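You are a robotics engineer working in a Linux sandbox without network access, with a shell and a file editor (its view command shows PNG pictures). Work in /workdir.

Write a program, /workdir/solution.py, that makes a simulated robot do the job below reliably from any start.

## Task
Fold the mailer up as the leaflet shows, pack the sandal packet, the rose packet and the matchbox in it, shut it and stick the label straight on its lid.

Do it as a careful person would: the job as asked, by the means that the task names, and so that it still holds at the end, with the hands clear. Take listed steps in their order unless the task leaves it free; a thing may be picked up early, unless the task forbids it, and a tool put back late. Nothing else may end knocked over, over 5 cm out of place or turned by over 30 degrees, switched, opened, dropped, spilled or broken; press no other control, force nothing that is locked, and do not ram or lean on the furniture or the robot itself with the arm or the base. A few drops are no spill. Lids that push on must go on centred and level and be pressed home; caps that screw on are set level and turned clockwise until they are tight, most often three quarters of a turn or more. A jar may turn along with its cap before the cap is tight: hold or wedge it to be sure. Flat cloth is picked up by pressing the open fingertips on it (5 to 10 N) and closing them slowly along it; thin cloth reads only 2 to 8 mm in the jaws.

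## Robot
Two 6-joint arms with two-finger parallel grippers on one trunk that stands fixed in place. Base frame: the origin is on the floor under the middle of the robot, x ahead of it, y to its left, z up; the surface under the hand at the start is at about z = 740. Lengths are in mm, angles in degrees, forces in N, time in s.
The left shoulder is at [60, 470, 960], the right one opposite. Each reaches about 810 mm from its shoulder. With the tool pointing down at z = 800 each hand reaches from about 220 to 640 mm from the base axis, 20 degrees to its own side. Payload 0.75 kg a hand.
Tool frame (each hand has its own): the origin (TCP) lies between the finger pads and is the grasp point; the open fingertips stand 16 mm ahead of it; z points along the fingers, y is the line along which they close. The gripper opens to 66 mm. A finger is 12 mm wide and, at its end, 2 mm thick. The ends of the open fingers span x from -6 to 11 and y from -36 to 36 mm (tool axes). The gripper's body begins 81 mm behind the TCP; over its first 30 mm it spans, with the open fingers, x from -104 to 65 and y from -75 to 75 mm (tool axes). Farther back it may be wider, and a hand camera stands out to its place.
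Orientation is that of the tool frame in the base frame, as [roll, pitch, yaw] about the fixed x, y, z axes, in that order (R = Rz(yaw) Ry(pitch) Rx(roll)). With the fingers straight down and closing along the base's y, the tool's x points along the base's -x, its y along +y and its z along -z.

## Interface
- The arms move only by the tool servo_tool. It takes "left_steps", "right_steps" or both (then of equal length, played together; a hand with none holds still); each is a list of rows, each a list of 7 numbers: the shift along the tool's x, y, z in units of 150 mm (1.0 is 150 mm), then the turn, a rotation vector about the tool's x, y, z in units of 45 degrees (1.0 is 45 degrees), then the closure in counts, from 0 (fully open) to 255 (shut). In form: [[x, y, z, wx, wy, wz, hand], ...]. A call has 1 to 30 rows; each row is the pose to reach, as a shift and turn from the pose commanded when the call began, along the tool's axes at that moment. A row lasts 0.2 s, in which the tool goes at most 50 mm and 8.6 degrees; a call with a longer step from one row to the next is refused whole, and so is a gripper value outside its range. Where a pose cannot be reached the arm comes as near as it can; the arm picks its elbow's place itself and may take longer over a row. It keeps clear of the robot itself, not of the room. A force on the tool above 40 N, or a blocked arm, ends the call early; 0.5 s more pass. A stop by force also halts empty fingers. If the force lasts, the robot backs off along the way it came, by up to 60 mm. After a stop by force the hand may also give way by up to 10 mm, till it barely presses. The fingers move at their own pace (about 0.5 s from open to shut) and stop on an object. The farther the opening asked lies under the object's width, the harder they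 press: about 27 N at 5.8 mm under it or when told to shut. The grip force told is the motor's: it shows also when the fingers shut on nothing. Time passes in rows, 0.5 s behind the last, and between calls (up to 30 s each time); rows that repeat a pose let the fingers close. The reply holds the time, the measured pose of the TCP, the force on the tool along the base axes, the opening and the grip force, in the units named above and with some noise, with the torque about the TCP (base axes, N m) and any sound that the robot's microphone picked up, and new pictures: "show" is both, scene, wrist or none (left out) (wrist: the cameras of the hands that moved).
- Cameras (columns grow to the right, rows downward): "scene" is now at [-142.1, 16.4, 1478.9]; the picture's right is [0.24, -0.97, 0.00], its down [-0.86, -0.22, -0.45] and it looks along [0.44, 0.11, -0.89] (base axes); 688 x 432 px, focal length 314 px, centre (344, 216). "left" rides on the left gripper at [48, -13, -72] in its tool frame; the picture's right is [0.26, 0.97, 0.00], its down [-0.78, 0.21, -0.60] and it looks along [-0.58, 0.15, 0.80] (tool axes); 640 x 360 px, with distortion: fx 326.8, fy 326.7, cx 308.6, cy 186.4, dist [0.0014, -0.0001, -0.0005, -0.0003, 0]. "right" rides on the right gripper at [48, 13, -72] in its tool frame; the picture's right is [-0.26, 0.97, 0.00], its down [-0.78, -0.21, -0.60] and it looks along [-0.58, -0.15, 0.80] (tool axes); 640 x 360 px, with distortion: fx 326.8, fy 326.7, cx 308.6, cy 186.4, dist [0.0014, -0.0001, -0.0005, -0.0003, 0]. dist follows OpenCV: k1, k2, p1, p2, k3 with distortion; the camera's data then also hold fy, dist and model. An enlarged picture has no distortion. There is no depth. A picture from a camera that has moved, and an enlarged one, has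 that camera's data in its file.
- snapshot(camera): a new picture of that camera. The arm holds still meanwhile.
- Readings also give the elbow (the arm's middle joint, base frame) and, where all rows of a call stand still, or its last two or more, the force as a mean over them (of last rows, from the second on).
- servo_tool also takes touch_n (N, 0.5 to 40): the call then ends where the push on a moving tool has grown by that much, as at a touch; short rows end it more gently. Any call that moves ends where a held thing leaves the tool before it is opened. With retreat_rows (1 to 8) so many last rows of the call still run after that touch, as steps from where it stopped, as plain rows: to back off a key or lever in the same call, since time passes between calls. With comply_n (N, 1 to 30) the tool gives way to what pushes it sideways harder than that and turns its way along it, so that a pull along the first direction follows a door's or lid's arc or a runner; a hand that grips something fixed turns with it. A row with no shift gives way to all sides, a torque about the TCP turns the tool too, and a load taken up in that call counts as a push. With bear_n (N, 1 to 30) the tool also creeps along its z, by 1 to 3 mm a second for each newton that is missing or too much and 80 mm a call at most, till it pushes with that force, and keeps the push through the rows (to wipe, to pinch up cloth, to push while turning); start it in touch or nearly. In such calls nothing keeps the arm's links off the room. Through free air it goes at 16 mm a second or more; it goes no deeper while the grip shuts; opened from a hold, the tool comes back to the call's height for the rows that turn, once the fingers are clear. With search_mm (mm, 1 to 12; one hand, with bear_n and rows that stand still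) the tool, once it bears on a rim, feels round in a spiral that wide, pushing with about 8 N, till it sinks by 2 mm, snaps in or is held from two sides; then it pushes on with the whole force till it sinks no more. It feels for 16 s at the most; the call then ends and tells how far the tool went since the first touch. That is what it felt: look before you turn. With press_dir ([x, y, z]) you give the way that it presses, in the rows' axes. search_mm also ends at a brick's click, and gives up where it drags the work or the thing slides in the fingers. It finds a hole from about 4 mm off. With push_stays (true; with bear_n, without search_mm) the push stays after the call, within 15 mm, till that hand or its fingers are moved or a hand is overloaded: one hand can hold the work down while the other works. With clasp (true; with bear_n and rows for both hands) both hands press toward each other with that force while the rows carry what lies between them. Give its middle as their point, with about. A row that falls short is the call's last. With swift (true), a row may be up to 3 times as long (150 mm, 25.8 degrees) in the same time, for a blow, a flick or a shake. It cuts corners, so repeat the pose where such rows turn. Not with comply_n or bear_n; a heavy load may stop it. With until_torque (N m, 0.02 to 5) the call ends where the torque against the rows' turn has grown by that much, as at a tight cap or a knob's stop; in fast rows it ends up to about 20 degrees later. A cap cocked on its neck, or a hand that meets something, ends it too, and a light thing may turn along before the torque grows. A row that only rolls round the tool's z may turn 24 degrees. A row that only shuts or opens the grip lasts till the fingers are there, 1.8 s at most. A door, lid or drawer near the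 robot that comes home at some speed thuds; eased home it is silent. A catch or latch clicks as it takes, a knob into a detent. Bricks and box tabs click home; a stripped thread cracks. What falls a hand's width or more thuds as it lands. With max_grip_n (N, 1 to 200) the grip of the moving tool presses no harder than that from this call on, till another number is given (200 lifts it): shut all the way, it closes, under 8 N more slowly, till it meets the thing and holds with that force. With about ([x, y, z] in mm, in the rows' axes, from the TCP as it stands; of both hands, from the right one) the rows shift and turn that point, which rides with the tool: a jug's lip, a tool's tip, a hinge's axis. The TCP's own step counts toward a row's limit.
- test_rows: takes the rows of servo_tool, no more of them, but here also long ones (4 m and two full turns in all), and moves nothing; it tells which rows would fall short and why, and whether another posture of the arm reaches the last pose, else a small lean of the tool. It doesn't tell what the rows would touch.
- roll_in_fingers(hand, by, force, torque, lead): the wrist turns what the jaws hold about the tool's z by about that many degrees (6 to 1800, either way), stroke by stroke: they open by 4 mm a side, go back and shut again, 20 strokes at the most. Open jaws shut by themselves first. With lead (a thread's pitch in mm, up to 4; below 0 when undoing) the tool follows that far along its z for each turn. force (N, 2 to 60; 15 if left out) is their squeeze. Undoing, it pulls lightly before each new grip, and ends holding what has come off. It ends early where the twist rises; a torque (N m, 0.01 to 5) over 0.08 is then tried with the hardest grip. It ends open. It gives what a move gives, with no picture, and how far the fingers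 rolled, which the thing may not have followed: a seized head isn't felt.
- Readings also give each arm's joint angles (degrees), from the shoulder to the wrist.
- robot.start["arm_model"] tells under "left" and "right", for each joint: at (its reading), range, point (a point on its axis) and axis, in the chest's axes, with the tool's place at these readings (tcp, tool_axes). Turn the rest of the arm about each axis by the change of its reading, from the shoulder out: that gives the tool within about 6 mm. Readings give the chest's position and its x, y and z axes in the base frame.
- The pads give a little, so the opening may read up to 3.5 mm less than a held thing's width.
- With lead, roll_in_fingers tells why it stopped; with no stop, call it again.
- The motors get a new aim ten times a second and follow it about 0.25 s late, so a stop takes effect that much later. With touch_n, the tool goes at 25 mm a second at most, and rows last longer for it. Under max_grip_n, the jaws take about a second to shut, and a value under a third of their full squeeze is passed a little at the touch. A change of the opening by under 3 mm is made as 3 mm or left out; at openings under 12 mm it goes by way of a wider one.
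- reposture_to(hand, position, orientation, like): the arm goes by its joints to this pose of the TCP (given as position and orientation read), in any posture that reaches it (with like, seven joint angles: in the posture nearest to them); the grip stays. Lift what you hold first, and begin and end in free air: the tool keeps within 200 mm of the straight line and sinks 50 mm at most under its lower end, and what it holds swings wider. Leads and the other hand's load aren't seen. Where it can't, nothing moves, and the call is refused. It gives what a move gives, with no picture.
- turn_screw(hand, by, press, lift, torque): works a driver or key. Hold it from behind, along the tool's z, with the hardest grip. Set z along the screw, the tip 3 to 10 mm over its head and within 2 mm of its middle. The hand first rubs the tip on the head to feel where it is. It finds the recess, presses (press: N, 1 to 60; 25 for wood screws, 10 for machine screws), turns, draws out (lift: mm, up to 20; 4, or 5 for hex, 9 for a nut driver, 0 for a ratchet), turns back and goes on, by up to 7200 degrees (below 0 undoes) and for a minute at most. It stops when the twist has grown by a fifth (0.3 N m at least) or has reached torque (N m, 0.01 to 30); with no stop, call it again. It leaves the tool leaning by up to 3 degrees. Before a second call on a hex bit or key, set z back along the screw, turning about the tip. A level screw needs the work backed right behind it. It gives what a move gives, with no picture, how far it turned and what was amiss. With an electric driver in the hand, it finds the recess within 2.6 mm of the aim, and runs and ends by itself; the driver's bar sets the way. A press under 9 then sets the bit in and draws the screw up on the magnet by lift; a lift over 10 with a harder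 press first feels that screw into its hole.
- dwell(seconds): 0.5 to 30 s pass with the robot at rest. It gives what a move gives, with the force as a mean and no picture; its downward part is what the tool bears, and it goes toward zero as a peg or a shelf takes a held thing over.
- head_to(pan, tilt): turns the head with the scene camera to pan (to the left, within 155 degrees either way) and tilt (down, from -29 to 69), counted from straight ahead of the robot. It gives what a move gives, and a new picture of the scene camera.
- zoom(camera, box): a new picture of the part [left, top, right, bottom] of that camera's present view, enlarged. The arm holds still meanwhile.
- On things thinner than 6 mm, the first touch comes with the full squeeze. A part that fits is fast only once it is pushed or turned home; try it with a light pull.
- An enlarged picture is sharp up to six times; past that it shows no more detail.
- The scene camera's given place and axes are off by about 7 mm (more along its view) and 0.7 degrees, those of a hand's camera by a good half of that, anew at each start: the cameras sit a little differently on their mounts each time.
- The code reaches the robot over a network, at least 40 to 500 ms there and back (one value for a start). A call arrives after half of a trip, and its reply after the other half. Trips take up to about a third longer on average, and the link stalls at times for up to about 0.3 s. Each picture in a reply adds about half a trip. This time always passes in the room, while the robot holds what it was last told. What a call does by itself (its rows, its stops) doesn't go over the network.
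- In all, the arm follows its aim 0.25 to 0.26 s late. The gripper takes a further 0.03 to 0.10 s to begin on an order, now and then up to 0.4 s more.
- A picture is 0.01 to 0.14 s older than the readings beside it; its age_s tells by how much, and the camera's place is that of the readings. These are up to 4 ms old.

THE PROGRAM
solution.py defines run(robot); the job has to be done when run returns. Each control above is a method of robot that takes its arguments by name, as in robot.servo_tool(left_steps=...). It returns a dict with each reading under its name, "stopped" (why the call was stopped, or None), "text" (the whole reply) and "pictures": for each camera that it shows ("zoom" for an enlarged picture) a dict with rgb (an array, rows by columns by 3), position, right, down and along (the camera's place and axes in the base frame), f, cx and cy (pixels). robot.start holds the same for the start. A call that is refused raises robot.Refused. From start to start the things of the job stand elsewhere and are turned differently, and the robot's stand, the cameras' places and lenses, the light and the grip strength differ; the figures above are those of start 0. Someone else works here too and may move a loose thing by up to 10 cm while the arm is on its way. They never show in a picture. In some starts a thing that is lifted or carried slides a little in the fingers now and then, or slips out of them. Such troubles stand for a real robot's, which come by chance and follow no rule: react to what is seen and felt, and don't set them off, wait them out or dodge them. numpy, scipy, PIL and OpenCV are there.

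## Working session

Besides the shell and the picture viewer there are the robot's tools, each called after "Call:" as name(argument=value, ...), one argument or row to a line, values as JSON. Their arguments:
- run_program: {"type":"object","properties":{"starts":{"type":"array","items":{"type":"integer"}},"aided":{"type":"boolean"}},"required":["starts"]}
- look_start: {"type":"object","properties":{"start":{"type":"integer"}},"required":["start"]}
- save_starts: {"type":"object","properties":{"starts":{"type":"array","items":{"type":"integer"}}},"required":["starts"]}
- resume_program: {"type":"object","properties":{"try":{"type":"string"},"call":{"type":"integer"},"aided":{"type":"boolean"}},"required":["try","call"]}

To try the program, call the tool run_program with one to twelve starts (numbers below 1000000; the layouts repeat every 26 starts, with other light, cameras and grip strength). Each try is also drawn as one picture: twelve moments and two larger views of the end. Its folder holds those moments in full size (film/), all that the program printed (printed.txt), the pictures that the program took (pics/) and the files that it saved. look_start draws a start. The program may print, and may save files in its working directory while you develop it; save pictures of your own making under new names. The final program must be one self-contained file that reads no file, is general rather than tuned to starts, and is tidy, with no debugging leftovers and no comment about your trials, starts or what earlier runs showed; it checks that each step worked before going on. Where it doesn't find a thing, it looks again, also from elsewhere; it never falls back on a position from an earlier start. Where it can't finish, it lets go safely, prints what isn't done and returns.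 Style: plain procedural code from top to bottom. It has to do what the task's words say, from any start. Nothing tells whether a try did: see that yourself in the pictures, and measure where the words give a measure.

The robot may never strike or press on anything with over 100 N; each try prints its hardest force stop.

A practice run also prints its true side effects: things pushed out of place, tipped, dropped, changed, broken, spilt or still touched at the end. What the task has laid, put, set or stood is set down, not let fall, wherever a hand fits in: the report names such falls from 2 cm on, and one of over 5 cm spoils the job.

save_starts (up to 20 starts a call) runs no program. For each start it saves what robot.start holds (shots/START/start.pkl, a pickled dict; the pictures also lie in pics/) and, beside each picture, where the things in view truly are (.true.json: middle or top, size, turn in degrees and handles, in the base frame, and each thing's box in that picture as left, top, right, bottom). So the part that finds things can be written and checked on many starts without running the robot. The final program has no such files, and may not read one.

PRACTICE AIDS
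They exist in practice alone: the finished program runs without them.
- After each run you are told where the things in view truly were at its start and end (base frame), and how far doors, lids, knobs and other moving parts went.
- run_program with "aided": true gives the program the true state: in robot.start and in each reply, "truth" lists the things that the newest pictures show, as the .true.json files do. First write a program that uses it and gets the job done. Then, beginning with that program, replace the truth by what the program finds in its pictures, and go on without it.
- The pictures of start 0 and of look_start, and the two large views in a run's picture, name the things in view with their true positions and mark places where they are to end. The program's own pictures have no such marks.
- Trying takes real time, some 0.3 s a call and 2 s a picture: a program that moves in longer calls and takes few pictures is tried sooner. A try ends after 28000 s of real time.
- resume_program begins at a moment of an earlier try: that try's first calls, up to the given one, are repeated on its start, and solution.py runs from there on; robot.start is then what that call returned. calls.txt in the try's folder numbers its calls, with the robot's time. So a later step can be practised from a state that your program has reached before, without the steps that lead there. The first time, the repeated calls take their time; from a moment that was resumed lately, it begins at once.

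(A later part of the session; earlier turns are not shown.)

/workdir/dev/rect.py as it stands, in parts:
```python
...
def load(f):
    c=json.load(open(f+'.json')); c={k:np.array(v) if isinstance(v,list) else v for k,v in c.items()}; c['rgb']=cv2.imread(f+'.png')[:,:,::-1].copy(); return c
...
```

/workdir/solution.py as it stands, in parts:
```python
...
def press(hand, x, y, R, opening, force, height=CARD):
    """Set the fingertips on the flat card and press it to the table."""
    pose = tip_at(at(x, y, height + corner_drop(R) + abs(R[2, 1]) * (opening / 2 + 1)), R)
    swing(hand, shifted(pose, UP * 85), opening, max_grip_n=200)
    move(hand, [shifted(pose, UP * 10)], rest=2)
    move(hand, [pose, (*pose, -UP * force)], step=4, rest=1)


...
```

View /workdir/view/a.png

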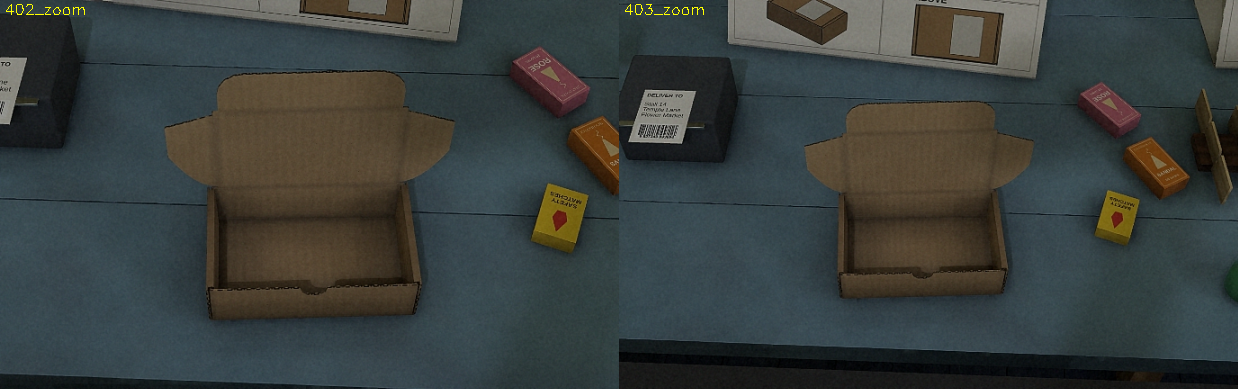

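```bash
cd /workdir
cat src/50_shut.py src/60_label.py; for r in 063 064 065; do echo "== $r"; sed -n '/^RESUME=/,$p' runs/${r}_start13/solution.py | cut -c1-230; cut -c1-200 runs/${r}_start13/notes.txt; done
```

```text
# ---------------------------------------------------------------- the lid

HELD_LID = -7
LID_TOP = 49.0


def on_lid(x, along, lid=HELD_LID):
    """A point in the lid's plane, so far from its hinge, in the mailer's axes."""
    return folded("lid", {**S["angles"], "lid": lid}, (x, 99 + along, CARD / 2))


def hold_lid(hand):
    """Pinch the upright lid from above and press the tray to the table by it."""
    s = -SIDE[hand]
    R = leaning((0.65 * s, 0, 1), (0, 1, 0), (s, 0, 0))
    pose = tip_at(at(*on_lid(20 * s, 84, S["angles"]["lid"] - 2)), R)
    swing(hand, shifted(pose, -R[:, 2] * 90), 34, max_grip_n=200)
    move(hand, [pose], step=12, rest=2)
    move(hand, [pose], opening=0, rest=3)
    pose = tip_at(at(*on_lid(20 * s, 84)), turn(way(1, 0, 0) * HELD_LID) @ R)
    move(hand, [pose, (*pose, way(*unit(on_lid(0, 0) - on_lid(0, 50))) * 10)], step=4, rest=1)


def withdraw(hand, opening, distance):
    release(hand, opening, -aim_of(hand)[1][:, 2] * distance)


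def crease_wing(hand):
    """Sweep a wing of the held lid in with the closed fingertips, far past square."""
    s, name = -SIDE[hand], hand + " wing"
    last = 152 if S["angles"][name] < 60 else 152 + 1.6 * (90 - S["angles"][name])

    def pose(wing, off=0.0, up=0.0):
        spot = folded(name, {**S["angles"], "lid": HELD_LID, name: wing}, (s * 106, 171, -4 - off))
        R = leaning((s * 0.5, -0.4 * np.clip((wing - 60) / 80, 0, 1), 1), (0, 1, 0), (-s, 0, 0))
        return tip_at(at(*spot) + UP * up, R)

    hold_lid(other(hand))
    swing(hand, shifted(pose(0, 22), way(s * 50, 0, 30)), 0, max_grip_n=200)
    move(hand, [pose(0, 22), pose(0, 5)], step=10)
    move(hand, [(*pose(w), way(-s * sin(w), -cos(w), 0) * 1.4) for w in np.linspace(0, min(last, 166), 11)], step=6, rest=1)
    peek(hand)
    wait(8)
    move(hand, [pose(w) for w in (130, 110, 90)] + [pose(75, 10), pose(75, 60, 30)], step=12)
    before, S["angles"][name] = S["angles"][name], 90
    park(hand)
    withdraw(other(hand), 30, 90)
    park(other(hand))
    S["angles"][name] = before
    look({name: (90, 15), "lid": (S["angles"]["lid"], 4)})


def turn_tuck():
    """Take the tuck flap by its faces and turn it forward about its crease, leaning on the lid meanwhile."""
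    def pose(tuck, lid):
        a, b = folded("tuck", {**S["angles"], "lid": lid, "tuck": tuck}, [(30, 212, CARD / 2), (30, 222, CARD / 2)])
        return tip_at(at(*a), leaning(b - a + (2, 0, 0), np.cross(b - a, (1, 0, 0)), (-1, 0, 0)))

    first, lid = S["angles"]["tuck"], S["angles"]["lid"]
    start = pose(first, lid)
    swing("right", shifted(start, -start[1][:, 2] * 50), 36, max_grip_n=200)
    move("right", [start], step=10, rest=2)
    move("right", [start], opening=0, rest=3)
    move("right", [(*start, -UP * 7)], step=4)
    move("right", [(*pose(tuck, max(HELD_LID, lid - 2 - (tuck - first) / 4)), way(0, -0.1, -1) * 7)
                   for tuck in np.linspace(first, 100, 11)[1:]], step=8, rest=1)
    S["angles"].update(lid=HELD_LID, tuck=100)
    peek("right")


def corner_row(lid, tuck, lean, sideways, reach, push, wider=0.0):
    """A row in which the left fingertips pinch lid and tuck flap from outside, the front one so far from their crease."""
    creases = {**S["angles"], "lid": lid, "tuck": tuck}
    front = folded("tuck", creases, (-15, 198 + reach, 0))
    normal, closing, back = vec(0, cos(lid), sin(lid)), vec(0, cos(lean), sin(lean)), vec(0, -sin(lean), cos(lean))
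    opening = (folded("lid", creases, (-15, 150, 0)) - front) @ normal / (closing @ normal)
    R = leaning(back - vec(tan(sideways), 0, 0), closing, (1, 0, 0))
    tips = at(*(front + closing * (opening - wider) / 2 + back * 5 * abs(sin(sideways))))
    return joints_for("left", *tip_at(tips, R)), counts(opening + wider), way(0, *push)


def take_corner():
    """Take the tuck flap over with the left hand: one finger behind the lid, the other rolling the flap down."""
    def row(tuck, push=0.0):
        return corner_row(HELD_LID, tuck, -15, 37, 33, (0, -push))

    start = forward("left", row(100)[0] + S["offset"]["left"])
    swing("left", shifted(start, way(-40, 0, 65)), 44, max_grip_n=200)
    move("left", [shifted(start, UP * 14), shifted(start, UP * 3)], step=8)
    play({"left": [row(100)] * 2 + [row(103, 1)] * 2})
    peek("left")
    withdraw("right", 14, 55)
    play({"left": [row(tuck, 1.5) for tuck in np.linspace(106, 125, 7)]})
    peek("left")
    S["angles"]["tuck"] = 125
    move("right", [shifted(aim_of("right"), way(130, 0, 70))], step=30)
    park("right")


def lower_lid():
    """Lower the lid with its tuck flap pinched in, till the flap is well inside the front wall, and let the flap go."""
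    def row(lid):
        lean, sideways, reach = (np.interp(lid, (HELD_LID, 25, 73), ends) for ends in ((-15, 10, 40), (37, 15, -5), (33, 32, 25)))
        return corner_row(lid, 125, lean, sideways, reach, vec(sin(lid), -cos(lid)) * 1.5 - vec(cos(lid), sin(lid)) * 0.6)

    def pose(lid, lean, opening):
        R = leaning((0.1, -tan(lean), 1), (0, cos(lean), sin(lean)), (1, 0, 0))
        return tip_at(at(*folded("lid", {**S["angles"], "lid": lid}, (-15, 198 - 24, 0))), R, way(0, 1, 0), opening)

    play({"left": [row(lid) for lid in np.linspace(HELD_LID, 73, 30)]})
    peek("left")
    play({"left": [(joints_for("left", *pose(73, lean, o)), counts(o), -UP * 0.6)
                   for lean, o in ((37, 30), (32, 33), (27, 37), (22, 42), (17, 48), (12, 52), (8, 52))]})
    peek("left")
    move("left", [(*pose(lid, lean, 52), -UP * 1.5) for lid, lean in np.linspace((76, 4), (88, -8), 5)], step=5, rest=1)
    peek("left")
    let_go("left")


def press_lid():
    R = leaning((-0.3, 0, 1), (1, 0, 0), (0, 1, 0))

    def pose(lid):
        return tip_at(at(*on_lid(0, 86, lid)) + UP * (CARD / 2 + corner_drop(R)), R)

    start = min(S["angles"]["lid"], 88)
    swing("left", shifted(pose(start), UP * 40), 0, max_grip_n=200)
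    move("left", [pose(start - 6)], rest=1)
    move("left", [(*pose(lid), -UP * 1.5) for lid in np.linspace(start, 90, 4)] + [(*pose(91), -UP * 8)], step=3, rest=2)
    peek("left")
    wait(3)
    let_go("left")
    look({"lid": (91, 5), "tuck": (88, 3)})


def shut_lid():
    turn_tuck()
    take_corner()
    lower_lid()
    S["angles"].update(lid=85, tuck=95)
    park("left")
    S["angles"].update(lid=30, tuck=75)
    look({"lid": (86, 15), "tuck": (92, 10)})


# ---------------------------------------------------------------- the label

def slide_shut_box(goal):
    p, R = tip_at(at(0, -15, LID_TOP + 3), leaning((0, -0.3, 1), (1, 0, 0), (0, 1, 0)))
    swing("left", (p + UP * 60, R), 64, max_grip_n=200)
    move("left", [(p + UP * 8, R)], rest=1)
    move("left", [(p, R), (p, R, -UP * 4)], step=4, rest=1)
    start, change = S["box"], vec(*(goal - S["box"])[:2], wrap(goal[2] - S["box"][2]))
    push = unit(change * (1, 1, 0)) * 1.8 - UP * 4
    move("left", [(place(start + change * t, (0, 0, 0)) + rz(change[2] * t) @ (p - at(0, 0, 0)), rz(change[2] * t) @ R, push)
                  for t in np.linspace(0.2, 1, 5)], step=8, rest=2)
    let_go("left")
    S["box"] = goal
    look()


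def label_grasp(pose, hold, height, back=0.0):
    """TCP pose that holds the label's free end by its faces. hold is (half turns, pitch, turn about the upright)."""
    flip, pitch, yaw = hold
    R = rz(pose[2] + yaw) @ tool_axes(vec(0, cos(pitch), -sin(pitch)), UP) @ rz(180 * flip)
    return tip_at(place(pose, (0, -30 - back, height)), R)


def take_label(pose, hold):
    swing("left", label_grasp(pose, hold, FEEDER_TOP + 50, 45), 30, max_grip_n=200)
    move("left", [label_grasp(pose, hold, FEEDER_TOP, 35), label_grasp(pose, hold, FEEDER_TOP)], step=8, rest=2)
    move("left", [label_grasp(pose, hold, FEEDER_TOP)], opening=0, rest=4)
    peek("left")
    move("left", [label_grasp(pose, hold, height, back) for height, back in ((85, 2), (100, 2), (120, 5), (150, 15))], step=4, rest=2)
    peek("left")


def lay_label(hold):
    spot = vec(*at(20, 1.5, 0)[:2], S["box"][2])

    def pose(slope, lift=0.0):
        return label_grasp(spot, hold, LID_TOP + 70 * sin(slope) + lift, 70 * (cos(slope) - 1))

    swing("left", pose(41, 40))
    move("left", [pose(41, 8)], step=8, rest=2)
    peek("left")
    move("left", [pose(slope) for slope in (41, 20, 5)], step=3, rest=2)
    peek("left")
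    presser = leaning((0.75, 0.15, 1), (0, 1, 0), (1, 0, 0))
    press("right", 20, 14, presser, 24, 9, LID_TOP)
    R = pose(5)[1]
    ajar = shifted(pose(5), R[:, 1] * np.sign(R[2, 1]) * 4)
    move("left", [ajar], opening=10, rest=3)
    move("left", [shifted(ajar, way(0, -30, 0))], step=3, rest=1)
    move("left", [shifted(ajar, way(0, -30, 60))])
    park("left")
    for x in (20, 0, 40):
        for y in (-18, 18):
            spot = tip_at(at(x, y, LID_TOP + corner_drop(presser)), presser)
            move("right", [aim_of("right"), shifted(aim_of("right"), UP * 8), shifted(spot, UP * 8), spot, (*spot, -UP * 6)], step=6)
    let_go("right")
== 063
RESUME='/workdir/runs/061_start13/ck_388.pkl'
def experiment():
    slide_shut_box(vec(410,20,-90)); park('left'); close('slid'); follow_truth(); note(S['box']); checkpoint('slid')
    take_label(vec(575,231,-82),(1,35,0)); checkpoint('label')
[396] slid [396, 10, 741] y-96 t0 oL=89 tL=87 tR=87 iL=92 wL=89
[396] [402.9  13.1 -95.8]
[396] == checkpoint slid [396, 10, 741] y-96 t0 oL=89 tL=87 tR=87 iL=92 wL=89
[399] l tip [-225.2  118.1   74.4] lag [-1.7  1.8  0.5] F [-5.  -6.   3.6] o29.8
[400] label ([575.0, 231.0, 815.0], -82.0, 0, [60.0, 80.0, 0.0])
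[401] l tip [-225.2  118.    73.9] lag [-1.7  1.9  1. ] F [-4.7 -8.9  5.2] o2.6 24.6
[402] label ([575.0, 230.0, 815.0], -82.0, 0, [60.0, 80.0, 0.0])
[403] l tip [-225.6  118.1   87. ] lag [-0.9 -0.1 -2.1] F [ 3.7  7.5 -2.5] o0.3
[404] label ([574.0, 231.0, 822.0], -82.0, 0, [60.0, 80.0, 0.0])
[405] l tip [-225.2  115.1   97.7] lag [-1.3  2.8  2.2] F [ 6.1  7.6 -8.2] o0.3
[406] label ([570.0, 230.0, 827.0], -82.0, 16, [60.0, 80.0, 0.0])
[407] l tip [-224.9  112.2  117.7] lag [-0.9  2.8  2.2] F [ 5.1  8.  -5.9] o0.3
[408] label ([564.0, 230.0, 837.0], -82.0, 33, [60.0, 80.0, 0.0])
[409] l tip [-223.   102.5  149.1] lag [-0.3  2.9  0.8] F [ 5.8  8.  -4.9] o0.3
[410] label ([551.0, 228.0, 865.0], -83.0, 41, [60.0, 80.0, 0.0])
[410] == checkpoint label F=89 oR=89 tL=87 tR=87 iL=92 lid=92
== 064
RESUME='/workdir/runs/063_start13/ck_410.pkl'
def experiment():
    lay_label((1,35,0)); park('left'); close('label',xs=(-90,90),ys=(-55,55),zs=(0,50)); note(truth().get('label')); follow_truth(); checkpoint('laid')
[412] l tip [ 19.4 -13.9 102.6] lag [0.6 1.1 0.3] F [ 2.2 -0.4  3.3] o0.3
[413] label ([410.0, -5.0, 819.0], -96.0, 40, [60.0, 80.0, 0.0])
[414] l tip [ 18.6 -14.6  94.1] lag [1.3 1.8 0.8] F [-1.8 -0.2  4.1] o0.3
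[415] label ([411.0, -4.0, 813.0], -96.0, 35, [60.0, 80.0, 0.0])
[416] l tip [ 19.3 -21.4  84.8] lag [ 0.7  0.8 -0.8] F [-0.  -0.8  2.3] o0.3
[417] label ([407.0, -4.0, 808.0], -96.0, 26, [60.0, 80.0, 0.0])
[418] l tip [ 20.1 -26.1  73.6] lag [-0.1  0.4 -0.6] F [1.6 0.1 3.4] o0.3
[419] label ([404.0, -5.0, 803.0], -96.0, 16, [60.0, 80.0, 0.0])
[420] l tip [ 20.1 -28.7  61.2] lag [ 0.  -0.3 -0. ] F [3.7 0.1 1.9] o0.3
[421] label ([402.0, -5.0, 795.0], -96.0, 3, [60.0, 80.0, 0.0])
[422] l tip [ 20.7 -30.7  55.7] lag [-0.6  0.8 -3. ] F [-6.9 -3.5  6.1] o0.8
[423] label ([401.0, -5.0, 792.0], -96.0, 3, [60.0, 80.0, 0.0])
[424] l tip [ 21.9 -27.1  56.7] lag [-1.7  0.   0. ] F [-0.  -1.5 -4.6] o10.9
[425] label ([403.0, -6.0, 792.0], -95.0, 1, [60.0, 80.0, 0.0])
[426] l tip [ 18.4 -34.7  55.6] lag [ 1.6 -0.4  2.1] F [11.1  4.7 -6.8] o10.7
[427] label ([396.0, -4.0, 791.0], -98.0, 1, [60.0, 80.0, 0.0])
[428] l tip [ 18.1 -42.4  56.5] lag [ 1.9 -0.7  1.2] F [10.   4.5 -7.4] o10.7
[429] label ([388.0, -4.0, 792.0], -101.0, 1, [60.0, 80.0, 0.0])
[430] l tip [ 17.5 -56.   57. ] lag [ 2.5 -1.1  0.7] F [ 9.5  4.4 -6.5] o10.7
[431] label ([375.0, -6.0, 793.0], -105.0, 1, [60.0, 80.0, 0.0])
[436] label [324, 24, 741] y-132 t0 eLF=89 tL=87 tuck=78
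[436] {'name': 'label', 'centre': [330.0, 0.0, 820.0], 'size': [60.0, 80.0, 0.0], 'yaw': -131.0, 'tilt': 43, 'foot_top_z': [792.0, 848.0]}
[436] == checkpoint laid [324, 24, 741] y-132 t0 eLF=89 tL=87 tuck=78
== 065
RESUME='/workdir/runs/063_start13/ck_410.pkl'
def experiment():
    lay_label((1,35,0)); park('right'); close('label',xs=(-90,90),ys=(-55,55),zs=(0,50)); note(truth().get('label')); follow_truth(); checkpoint('laid')
[412] l tip [ 19.2 -14.7 101.9] lag [0.8 1.9 1. ] F [-1.1 -1.7  2.9] o0.3
[413] label ([409.0, -5.0, 818.0], -96.0, 40, [60.0, 80.0, 0.0])
[414] l tip [ 17.7 -15.3  92.6] lag [2.3 2.4 2.2] F [-5.  -1.4  4.2] o0.3
[415] label ([411.0, -3.0, 812.0], -96.0, 33, [60.0, 80.0, 0.0])
[416] l tip [ 20.  -26.3  73.8] lag [ 0.1  0.5 -0.8] F [2.6 0.2 2.1] o0.3
[417] label ([404.0, -5.0, 802.0], -96.0, 16, [60.0, 80.0, 0.0])
[418] l tip [ 20.1 -28.   60.2] lag [ 0.  -1.7 -5. ] F [ 0.1 -1.1  6.2] o0.3
[419] label ([403.0, -5.0, 795.0], -96.0, 2, [60.0, 80.0, 0.0])
[422] r tip [21.3 14.1 53.6] lag [-1.2 -0.  -0.4] F [-0.9  1.7 15.6] o23.7
[423] label ([402.0, -5.0, 794.0], -96.0, 2, [60.0, 80.0, 0.0])
[425] l tip [ 17.8 -35.9  57. ] lag [2.1 0.5 1.4] F [ 8.6  4.7 -7.8] o10.4
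[426] label ([401.0, -5.0, 789.0], -96.0, 2, [60.0, 80.0, 0.0])
[427] l tip [ 18.4 -43.3  57.5] lag [ 1.6 -0.2  0.9] F [10.1  3.9 -7.2] o10.4
[428] label ([401.0, -5.0, 789.0], -96.0, 2, [60.0, 80.0, 0.0])
[429] l tip [ 18.3 -56.9  56.7] lag [ 1.7 -0.6  1.7] F [ 9.2  4.2 -7.9] o10.4
[430] label ([401.0, -5.0, 789.0], -96.0, 2, [60.0, 80.0, 0.0])
[434] label ([401.0, -4.0, 789.0], -96.0, 2, [60.0, 80.0, 0.0])
[438] label [396, 10, 741] y-96 t0 eLF=89 oL=89 tL=87 iL=92 wL=89
[438] {'name': 'label', 'centre': [401.0, -4.0, 789.0], 'size': [60.0, 80.0, 0.0], 'yaw': -96.0, 'tilt': 2, 'foot_top_z': [788.0, 790.0]}
[454] label [398, 13, 741] y-96 t0 eLF=89 oL=89 tL=87 iL=92 wL=89
[454] {'name': 'label', 'centre': [403.0, -1.0, 789.0], 'size': [60.0, 80.0, 0.0], 'yaw': -96.0, 'tilt': 2, 'foot_top_z': [788.0, 790.0]}
[454] == checkpoint laid [398, 13, 741] y-96 t0 eLF=89 oL=89 tL=87 iL=92 wL=89
```

```bash
cd /workdir && cat src/24_things.py; sed -n '/^def fit_mailer/,$p' src/22_track.py; python3 - <<'E'
import pickle
L=pickle.load(open('/workdir/dev/layouts.pkl','rb'))
for k in range(26):
    T=L[k]; print(k,T['label']['centre'][:2],T['label']['yaw'],T['mailer']['centre'][:2],T['mailer']['yaw'],T.get('green pot',{}).get('centre'))
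E
```

```text
# ---------------------------------------------------------------- the goods and the label in a picture

GOODS = {"sandal packet": (38, 70, 22), "rose packet": (38, 70, 22), "matchbox": (37, 56, 17)}
SIZES = {**GOODS, "label": (60, 80, 0)}
HUES = {"sandal packet": [(27, 10, 0.55)], "rose packet": [(-12, 22, 0.25)], "matchbox": [(48, 10, 0.58), (13, 9, 0.25)]}
FEEDER_TOP = 75.0


def likeness(rgb, name):
    """How much each pixel looks like that thing, from 0 to 1. HUES has its colours: hue, leeway, least saturation."""
    hue, saturation, value = cv2.cvtColor(cv2.GaussianBlur(rgb.astype(np.float32), (0, 0), 0.6), cv2.COLOR_RGB2HSV).transpose(2, 0, 1)
    if name == "label":
        return np.clip((value / np.median(value) - 1.1) * 2.5, 0, 1) * np.clip((0.36 - saturation) * 12, 0, 1)
    like = np.max([np.clip((width - abs(wrap(hue - middle))) / 4 + 0.5, 0, 1) * np.clip((saturation - least) * 10 + 0.5, 0, 1)
                   for middle, width, least in HUES[name]], 0) * np.clip(value / 12 - 1, 0, 1)
    return cv2.morphologyEx(like, cv2.MORPH_CLOSE, np.ones((5, 5)))


def block_corners(pose, size, base):
    return place(pose, [(x * size[0] / 2, y * size[1] / 2, base + z * size[2]) for x in (-1, 1) for y in (-1, 1) for z in (0, 1)])


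def block_guesses(cam, image, size, base):
    """The few poses on the table where the image is high within the block and low around it."""
    pitch, x0, y0, half = 3.0, 170, -560, 26
    plan = from_above(dict(cam, rgb=image), (x0, 790), (y0, 560), pitch, TABLE + base + size[2] / 2)
    grid = np.stack(np.meshgrid(*[np.arange(-half, half + 1) * pitch] * 2), -1)
    scores = []
    for yaw in range(0, 180, 10):
        outside = (abs(grid @ rz(yaw)[:2, :2]) - vec(*size[:2]) / 2).max(2)
        inner, band = outside < 0, abs(outside - 8 - size[2] / 2) < 5
        scores.append(cv2.filter2D(plan, -1, (inner / inner.sum() - band / band.sum()).astype(np.float32)))
    scores, guesses = np.array(scores), []
    while len(guesses) < 4 and scores.max() > 0.25:
        k, v, u = np.unravel_index(scores.argmax(), scores.shape)
        guesses.append(vec(x0 + u * pitch, y0 + v * pitch, 10 * k))
        scores[:, max(0, v - 12):v + 13, max(0, u - 12):u + 13] = 0
    return guesses


def fit_block(cam, image, pose, size, base):
    """The pose at which a block's outline lies on the image's edges, and the share of the outline that does."""
    scale = cam["f"] / np.linalg.norm(place(pose, (0, 0, base)) - cam["p"])
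    for reach in np.array([12, 7, 4, 2.5]) * scale + 1:
        hull = cv2.convexHull(project(cam, block_corners(pose, size, base)).astype(np.float32), returnPoints=False)[:, 0]
        corners = block_corners(np.zeros(3), size, base)[hull] - UP * TABLE
        sides = [(a + (b - a) * t, b - a) for a, b in zip(corners, np.roll(corners, -1, 0))
                 for t in np.linspace(0.1, 0.9, int(np.linalg.norm(b - a) / 3))]
        local, along = np.array(sides).transpose(1, 0, 2)
        uv = project(cam, place(pose, local))
        seen = in_view(cam, uv)
        normals = (project(cam, place(pose, local + along * 0.01)) - uv)[:, ::-1] * (1, -1)
        normals *= (np.sign((normals * (uv - uv.mean(0))).sum(1)) / np.linalg.norm(normals, axis=1))[:, None]
        offsets, gap = np.arange(-reach, reach + 0.01, 0.5), max(1.2, scale)
        inner, outer, beyond = (sample(image, uv[:, None] + (offsets + d)[None, :, None] * normals[:, None]) for d in (-gap, gap, 4 * gap))
        shift, strength = strongest(np.nan_to_num(inner - np.maximum(outer, beyond)), offsets)
        found, ok = uv + shift[:, None] * normals, (strength > 0.3) & seen
        if ok.sum() < 15:
            return pose, 0.0
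        fit = least_squares(lambda x: ((project(cam, place(x, local[ok])) - found[ok]) * normals[ok]).sum(1), pose,
                            loss="cauchy", f_scale=reach / 4)
        pose = fit.x
    return pose, (abs(fit.fun) < 0.4 + 1.1 * scale).sum() / max(seen.sum(), len(seen) / 2)


def find_thing(cam, name, base, near=None, least=0.55):
    """The pose of a good or the label that lies at that height, near a pose or anywhere in the picture; or None."""
    image, size = likeness(cam["rgb"], name), SIZES[name]
    fits = [fit_block(cam, image, guess, size, base) for guess in (block_guesses(cam, image, size, base) if near is None else [near])]
    pose, share = max(fits, key=lambda fit: fit[1], default=(None, 0))
    S["share"] = sorted(round(float(f[1]), 2) for f in fits)
    return pose if share > least else None
def fit_mailer(cam, pose, angles, doubts, reaches=(24, 12, 6, 3)):
    """The mailer's pose, and the angles of the creases named in doubts (each with its spread), that fit its edges.
    Also the share of its outline that was found where it should be."""
    images, names = warmth(cam["rgb"]), list(doubts)
    start = np.r_[pose, [angles[name] for name in names]]
    x, spread, share = start, np.r_[30, 30, 10, list(doubts.values())], 0.0

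    def frames_of(x):
        return panel_frames(x, {**angles, **dict(zip(names, x[3:]))})

    for reach in reaches:
        outline, flutes = (marks(cam, frames_of(x), images, reach) for marks in (outline_marks, flute_marks))
        panels, points, normals, found = (np.concatenate([a[outline[4]], b[flutes[4]]]) for a, b in zip(outline[:4], flutes))
        if outline[4].sum() < 20:
            return pose, angles, 0.0

        def misfit(x):
            return np.r_[((project(cam, carried(frames_of(x), panels, points)) - found) * normals).sum(1), (x - start) / spread * 2]

        def loss(z):
            return np.where(np.arange(len(z)) < len(panels), [np.log1p(z), 1 / (1 + z), -1 / (1 + z)**2], [z, z * 0 + 1, z * 0])

        fit = least_squares(misfit, x, loss=loss, f_scale=max(0.8, reach / 4), xtol=1e-4, max_nfev=15)
        x, share = fit.x, (abs(fit.fun[:outline[4].sum()]) < 1.5).sum() / len(outline[4])
    return x[:3], {**angles, **dict(zip(names, x[3:]))}, share


def search_mailer(cam):
    """Rough pose of the mailer, folded as last seen, and how well the picture bears it out (0 to 1)."""
    pitch, x0, y0, size = 4.0, 60, -460, 72
    share = warmth(from_above(cam, (x0, 900), (y0, 560), pitch, TABLE))[1]
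    votes = ((share > 0.09) & (share < 0.36)).astype(np.float32) - (share < -0.02)
    best = (-1, None)
    for yaw in range(-180, 180, 3):
        shape = np.zeros((2 * size + 1, 2 * size + 1), np.uint8)
        for (_, _, _, outline), M, shift in zip(PANELS.values(), *panel_frames(vec(*S["box"][:2], yaw), S["angles"])):
            rays = np.c_[outline, np.zeros(len(outline))] @ M.T + shift - cam["p"]
            shadow = cam["p"][:2] + rays[:, :2] * (TABLE - cam["p"][2]) / rays[:, 2:]
            cv2.fillPoly(shape, [np.round(((shadow - S["box"][:2]) / pitch + size) * 16).astype(np.int32)], 1, shift=4)
        band = cv2.dilate(shape, np.ones((9, 9), np.uint8)) - shape
        kernel = (shape / shape.sum() - band / band.sum()).astype(np.float32) / 2
        _, score, _, (u, v) = cv2.minMaxLoc(cv2.filter2D(votes, -1, kernel, borderType=cv2.BORDER_CONSTANT))
        if score > best[0]:
            best = (score, vec(x0 + u * pitch, y0 + v * pitch, yaw))
    return best[1], best[0]
0 [423.0, 334.0] -70.0 [388.0, -16.0] -81.0 [330.0, -310.0, 762.0]
1 [487.0, 286.0] -90.0 [351.0, -5.0] -79.0 None
2 [405.0, 278.0] -60.0 [366.0, -54.0] -87.0 None
3 [497.0, 280.0] -115.0 [392.0, 21.0] -67.0 [280.0, -310.0, 762.0]
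4 [390.0, 281.0] -100.0 [314.0, -67.0] -91.0 [330.0, -360.0, 762.0]
5 [464.0, 267.0] -53.0 [343.0, 91.0] -120.0 [280.0, -310.0, 762.0]
6 [451.0, 284.0] -86.0 [382.0, 90.0] 20.0 None
7 [436.0, 347.0] -108.0 [372.0, 41.0] -100.0 None
8 [392.0, 276.0] -85.0 [361.0, -50.0] -79.0 [330.0, -360.0, 762.0]
9 [577.0, 327.0] -78.0 [399.0, 142.0] -82.0 [330.0, -260.0, 762.0]
10 [328.0, 343.0] -84.0 [299.0, -30.0] -98.0 None
11 [460.0, 257.0] -60.0 [335.0, -21.0] -87.0 [280.0, -360.0, 762.0]
12 [427.0, 208.0] -62.0 [312.0, 28.0] -87.0 None
13 [575.0, 231.0] -82.0 [345.0, -61.0] -97.0 [330.0, -360.0, 762.0]
14 [472.0, 377.0] -85.0 [415.0, 103.0] -64.0 [380.0, -260.0, 762.0]
15 [476.0, 267.0] -113.0 [345.0, -67.0] -83.0 [330.0, -360.0, 762.0]
16 [435.0, 296.0] -66.0 [355.0, -1.0] -90.0 None
17 [520.0, 212.0] -70.0 [365.0, 45.0] -108.0 None
18 [558.0, 251.0] -70.0 [375.0, 5.0] -97.0 [380.0, -310.0, 762.0]
19 [515.0, 259.0] -92.0 [345.0, 42.0] -100.0 None
20 [536.0, 237.0] -58.0 [372.0, 30.0] -71.0 [330.0, -360.0, 762.0]
21 [450.0, 303.0] -121.0 [370.0, -58.0] -113.0 [330.0, -360.0, 762.0]
22 [485.0, 236.0] -65.0 [369.0, -80.0] -60.0 [330.0, -360.0, 762.0]
23 [432.0, 255.0] -75.0 [340.0, -29.0] -73.0 [330.0, -360.0, 762.0]
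24 [455.0, 322.0] -103.0 [342.0, 25.0] -106.0 None
25 [436.0, 224.0] -72.0 [285.0, -38.0] -95.0 None
```

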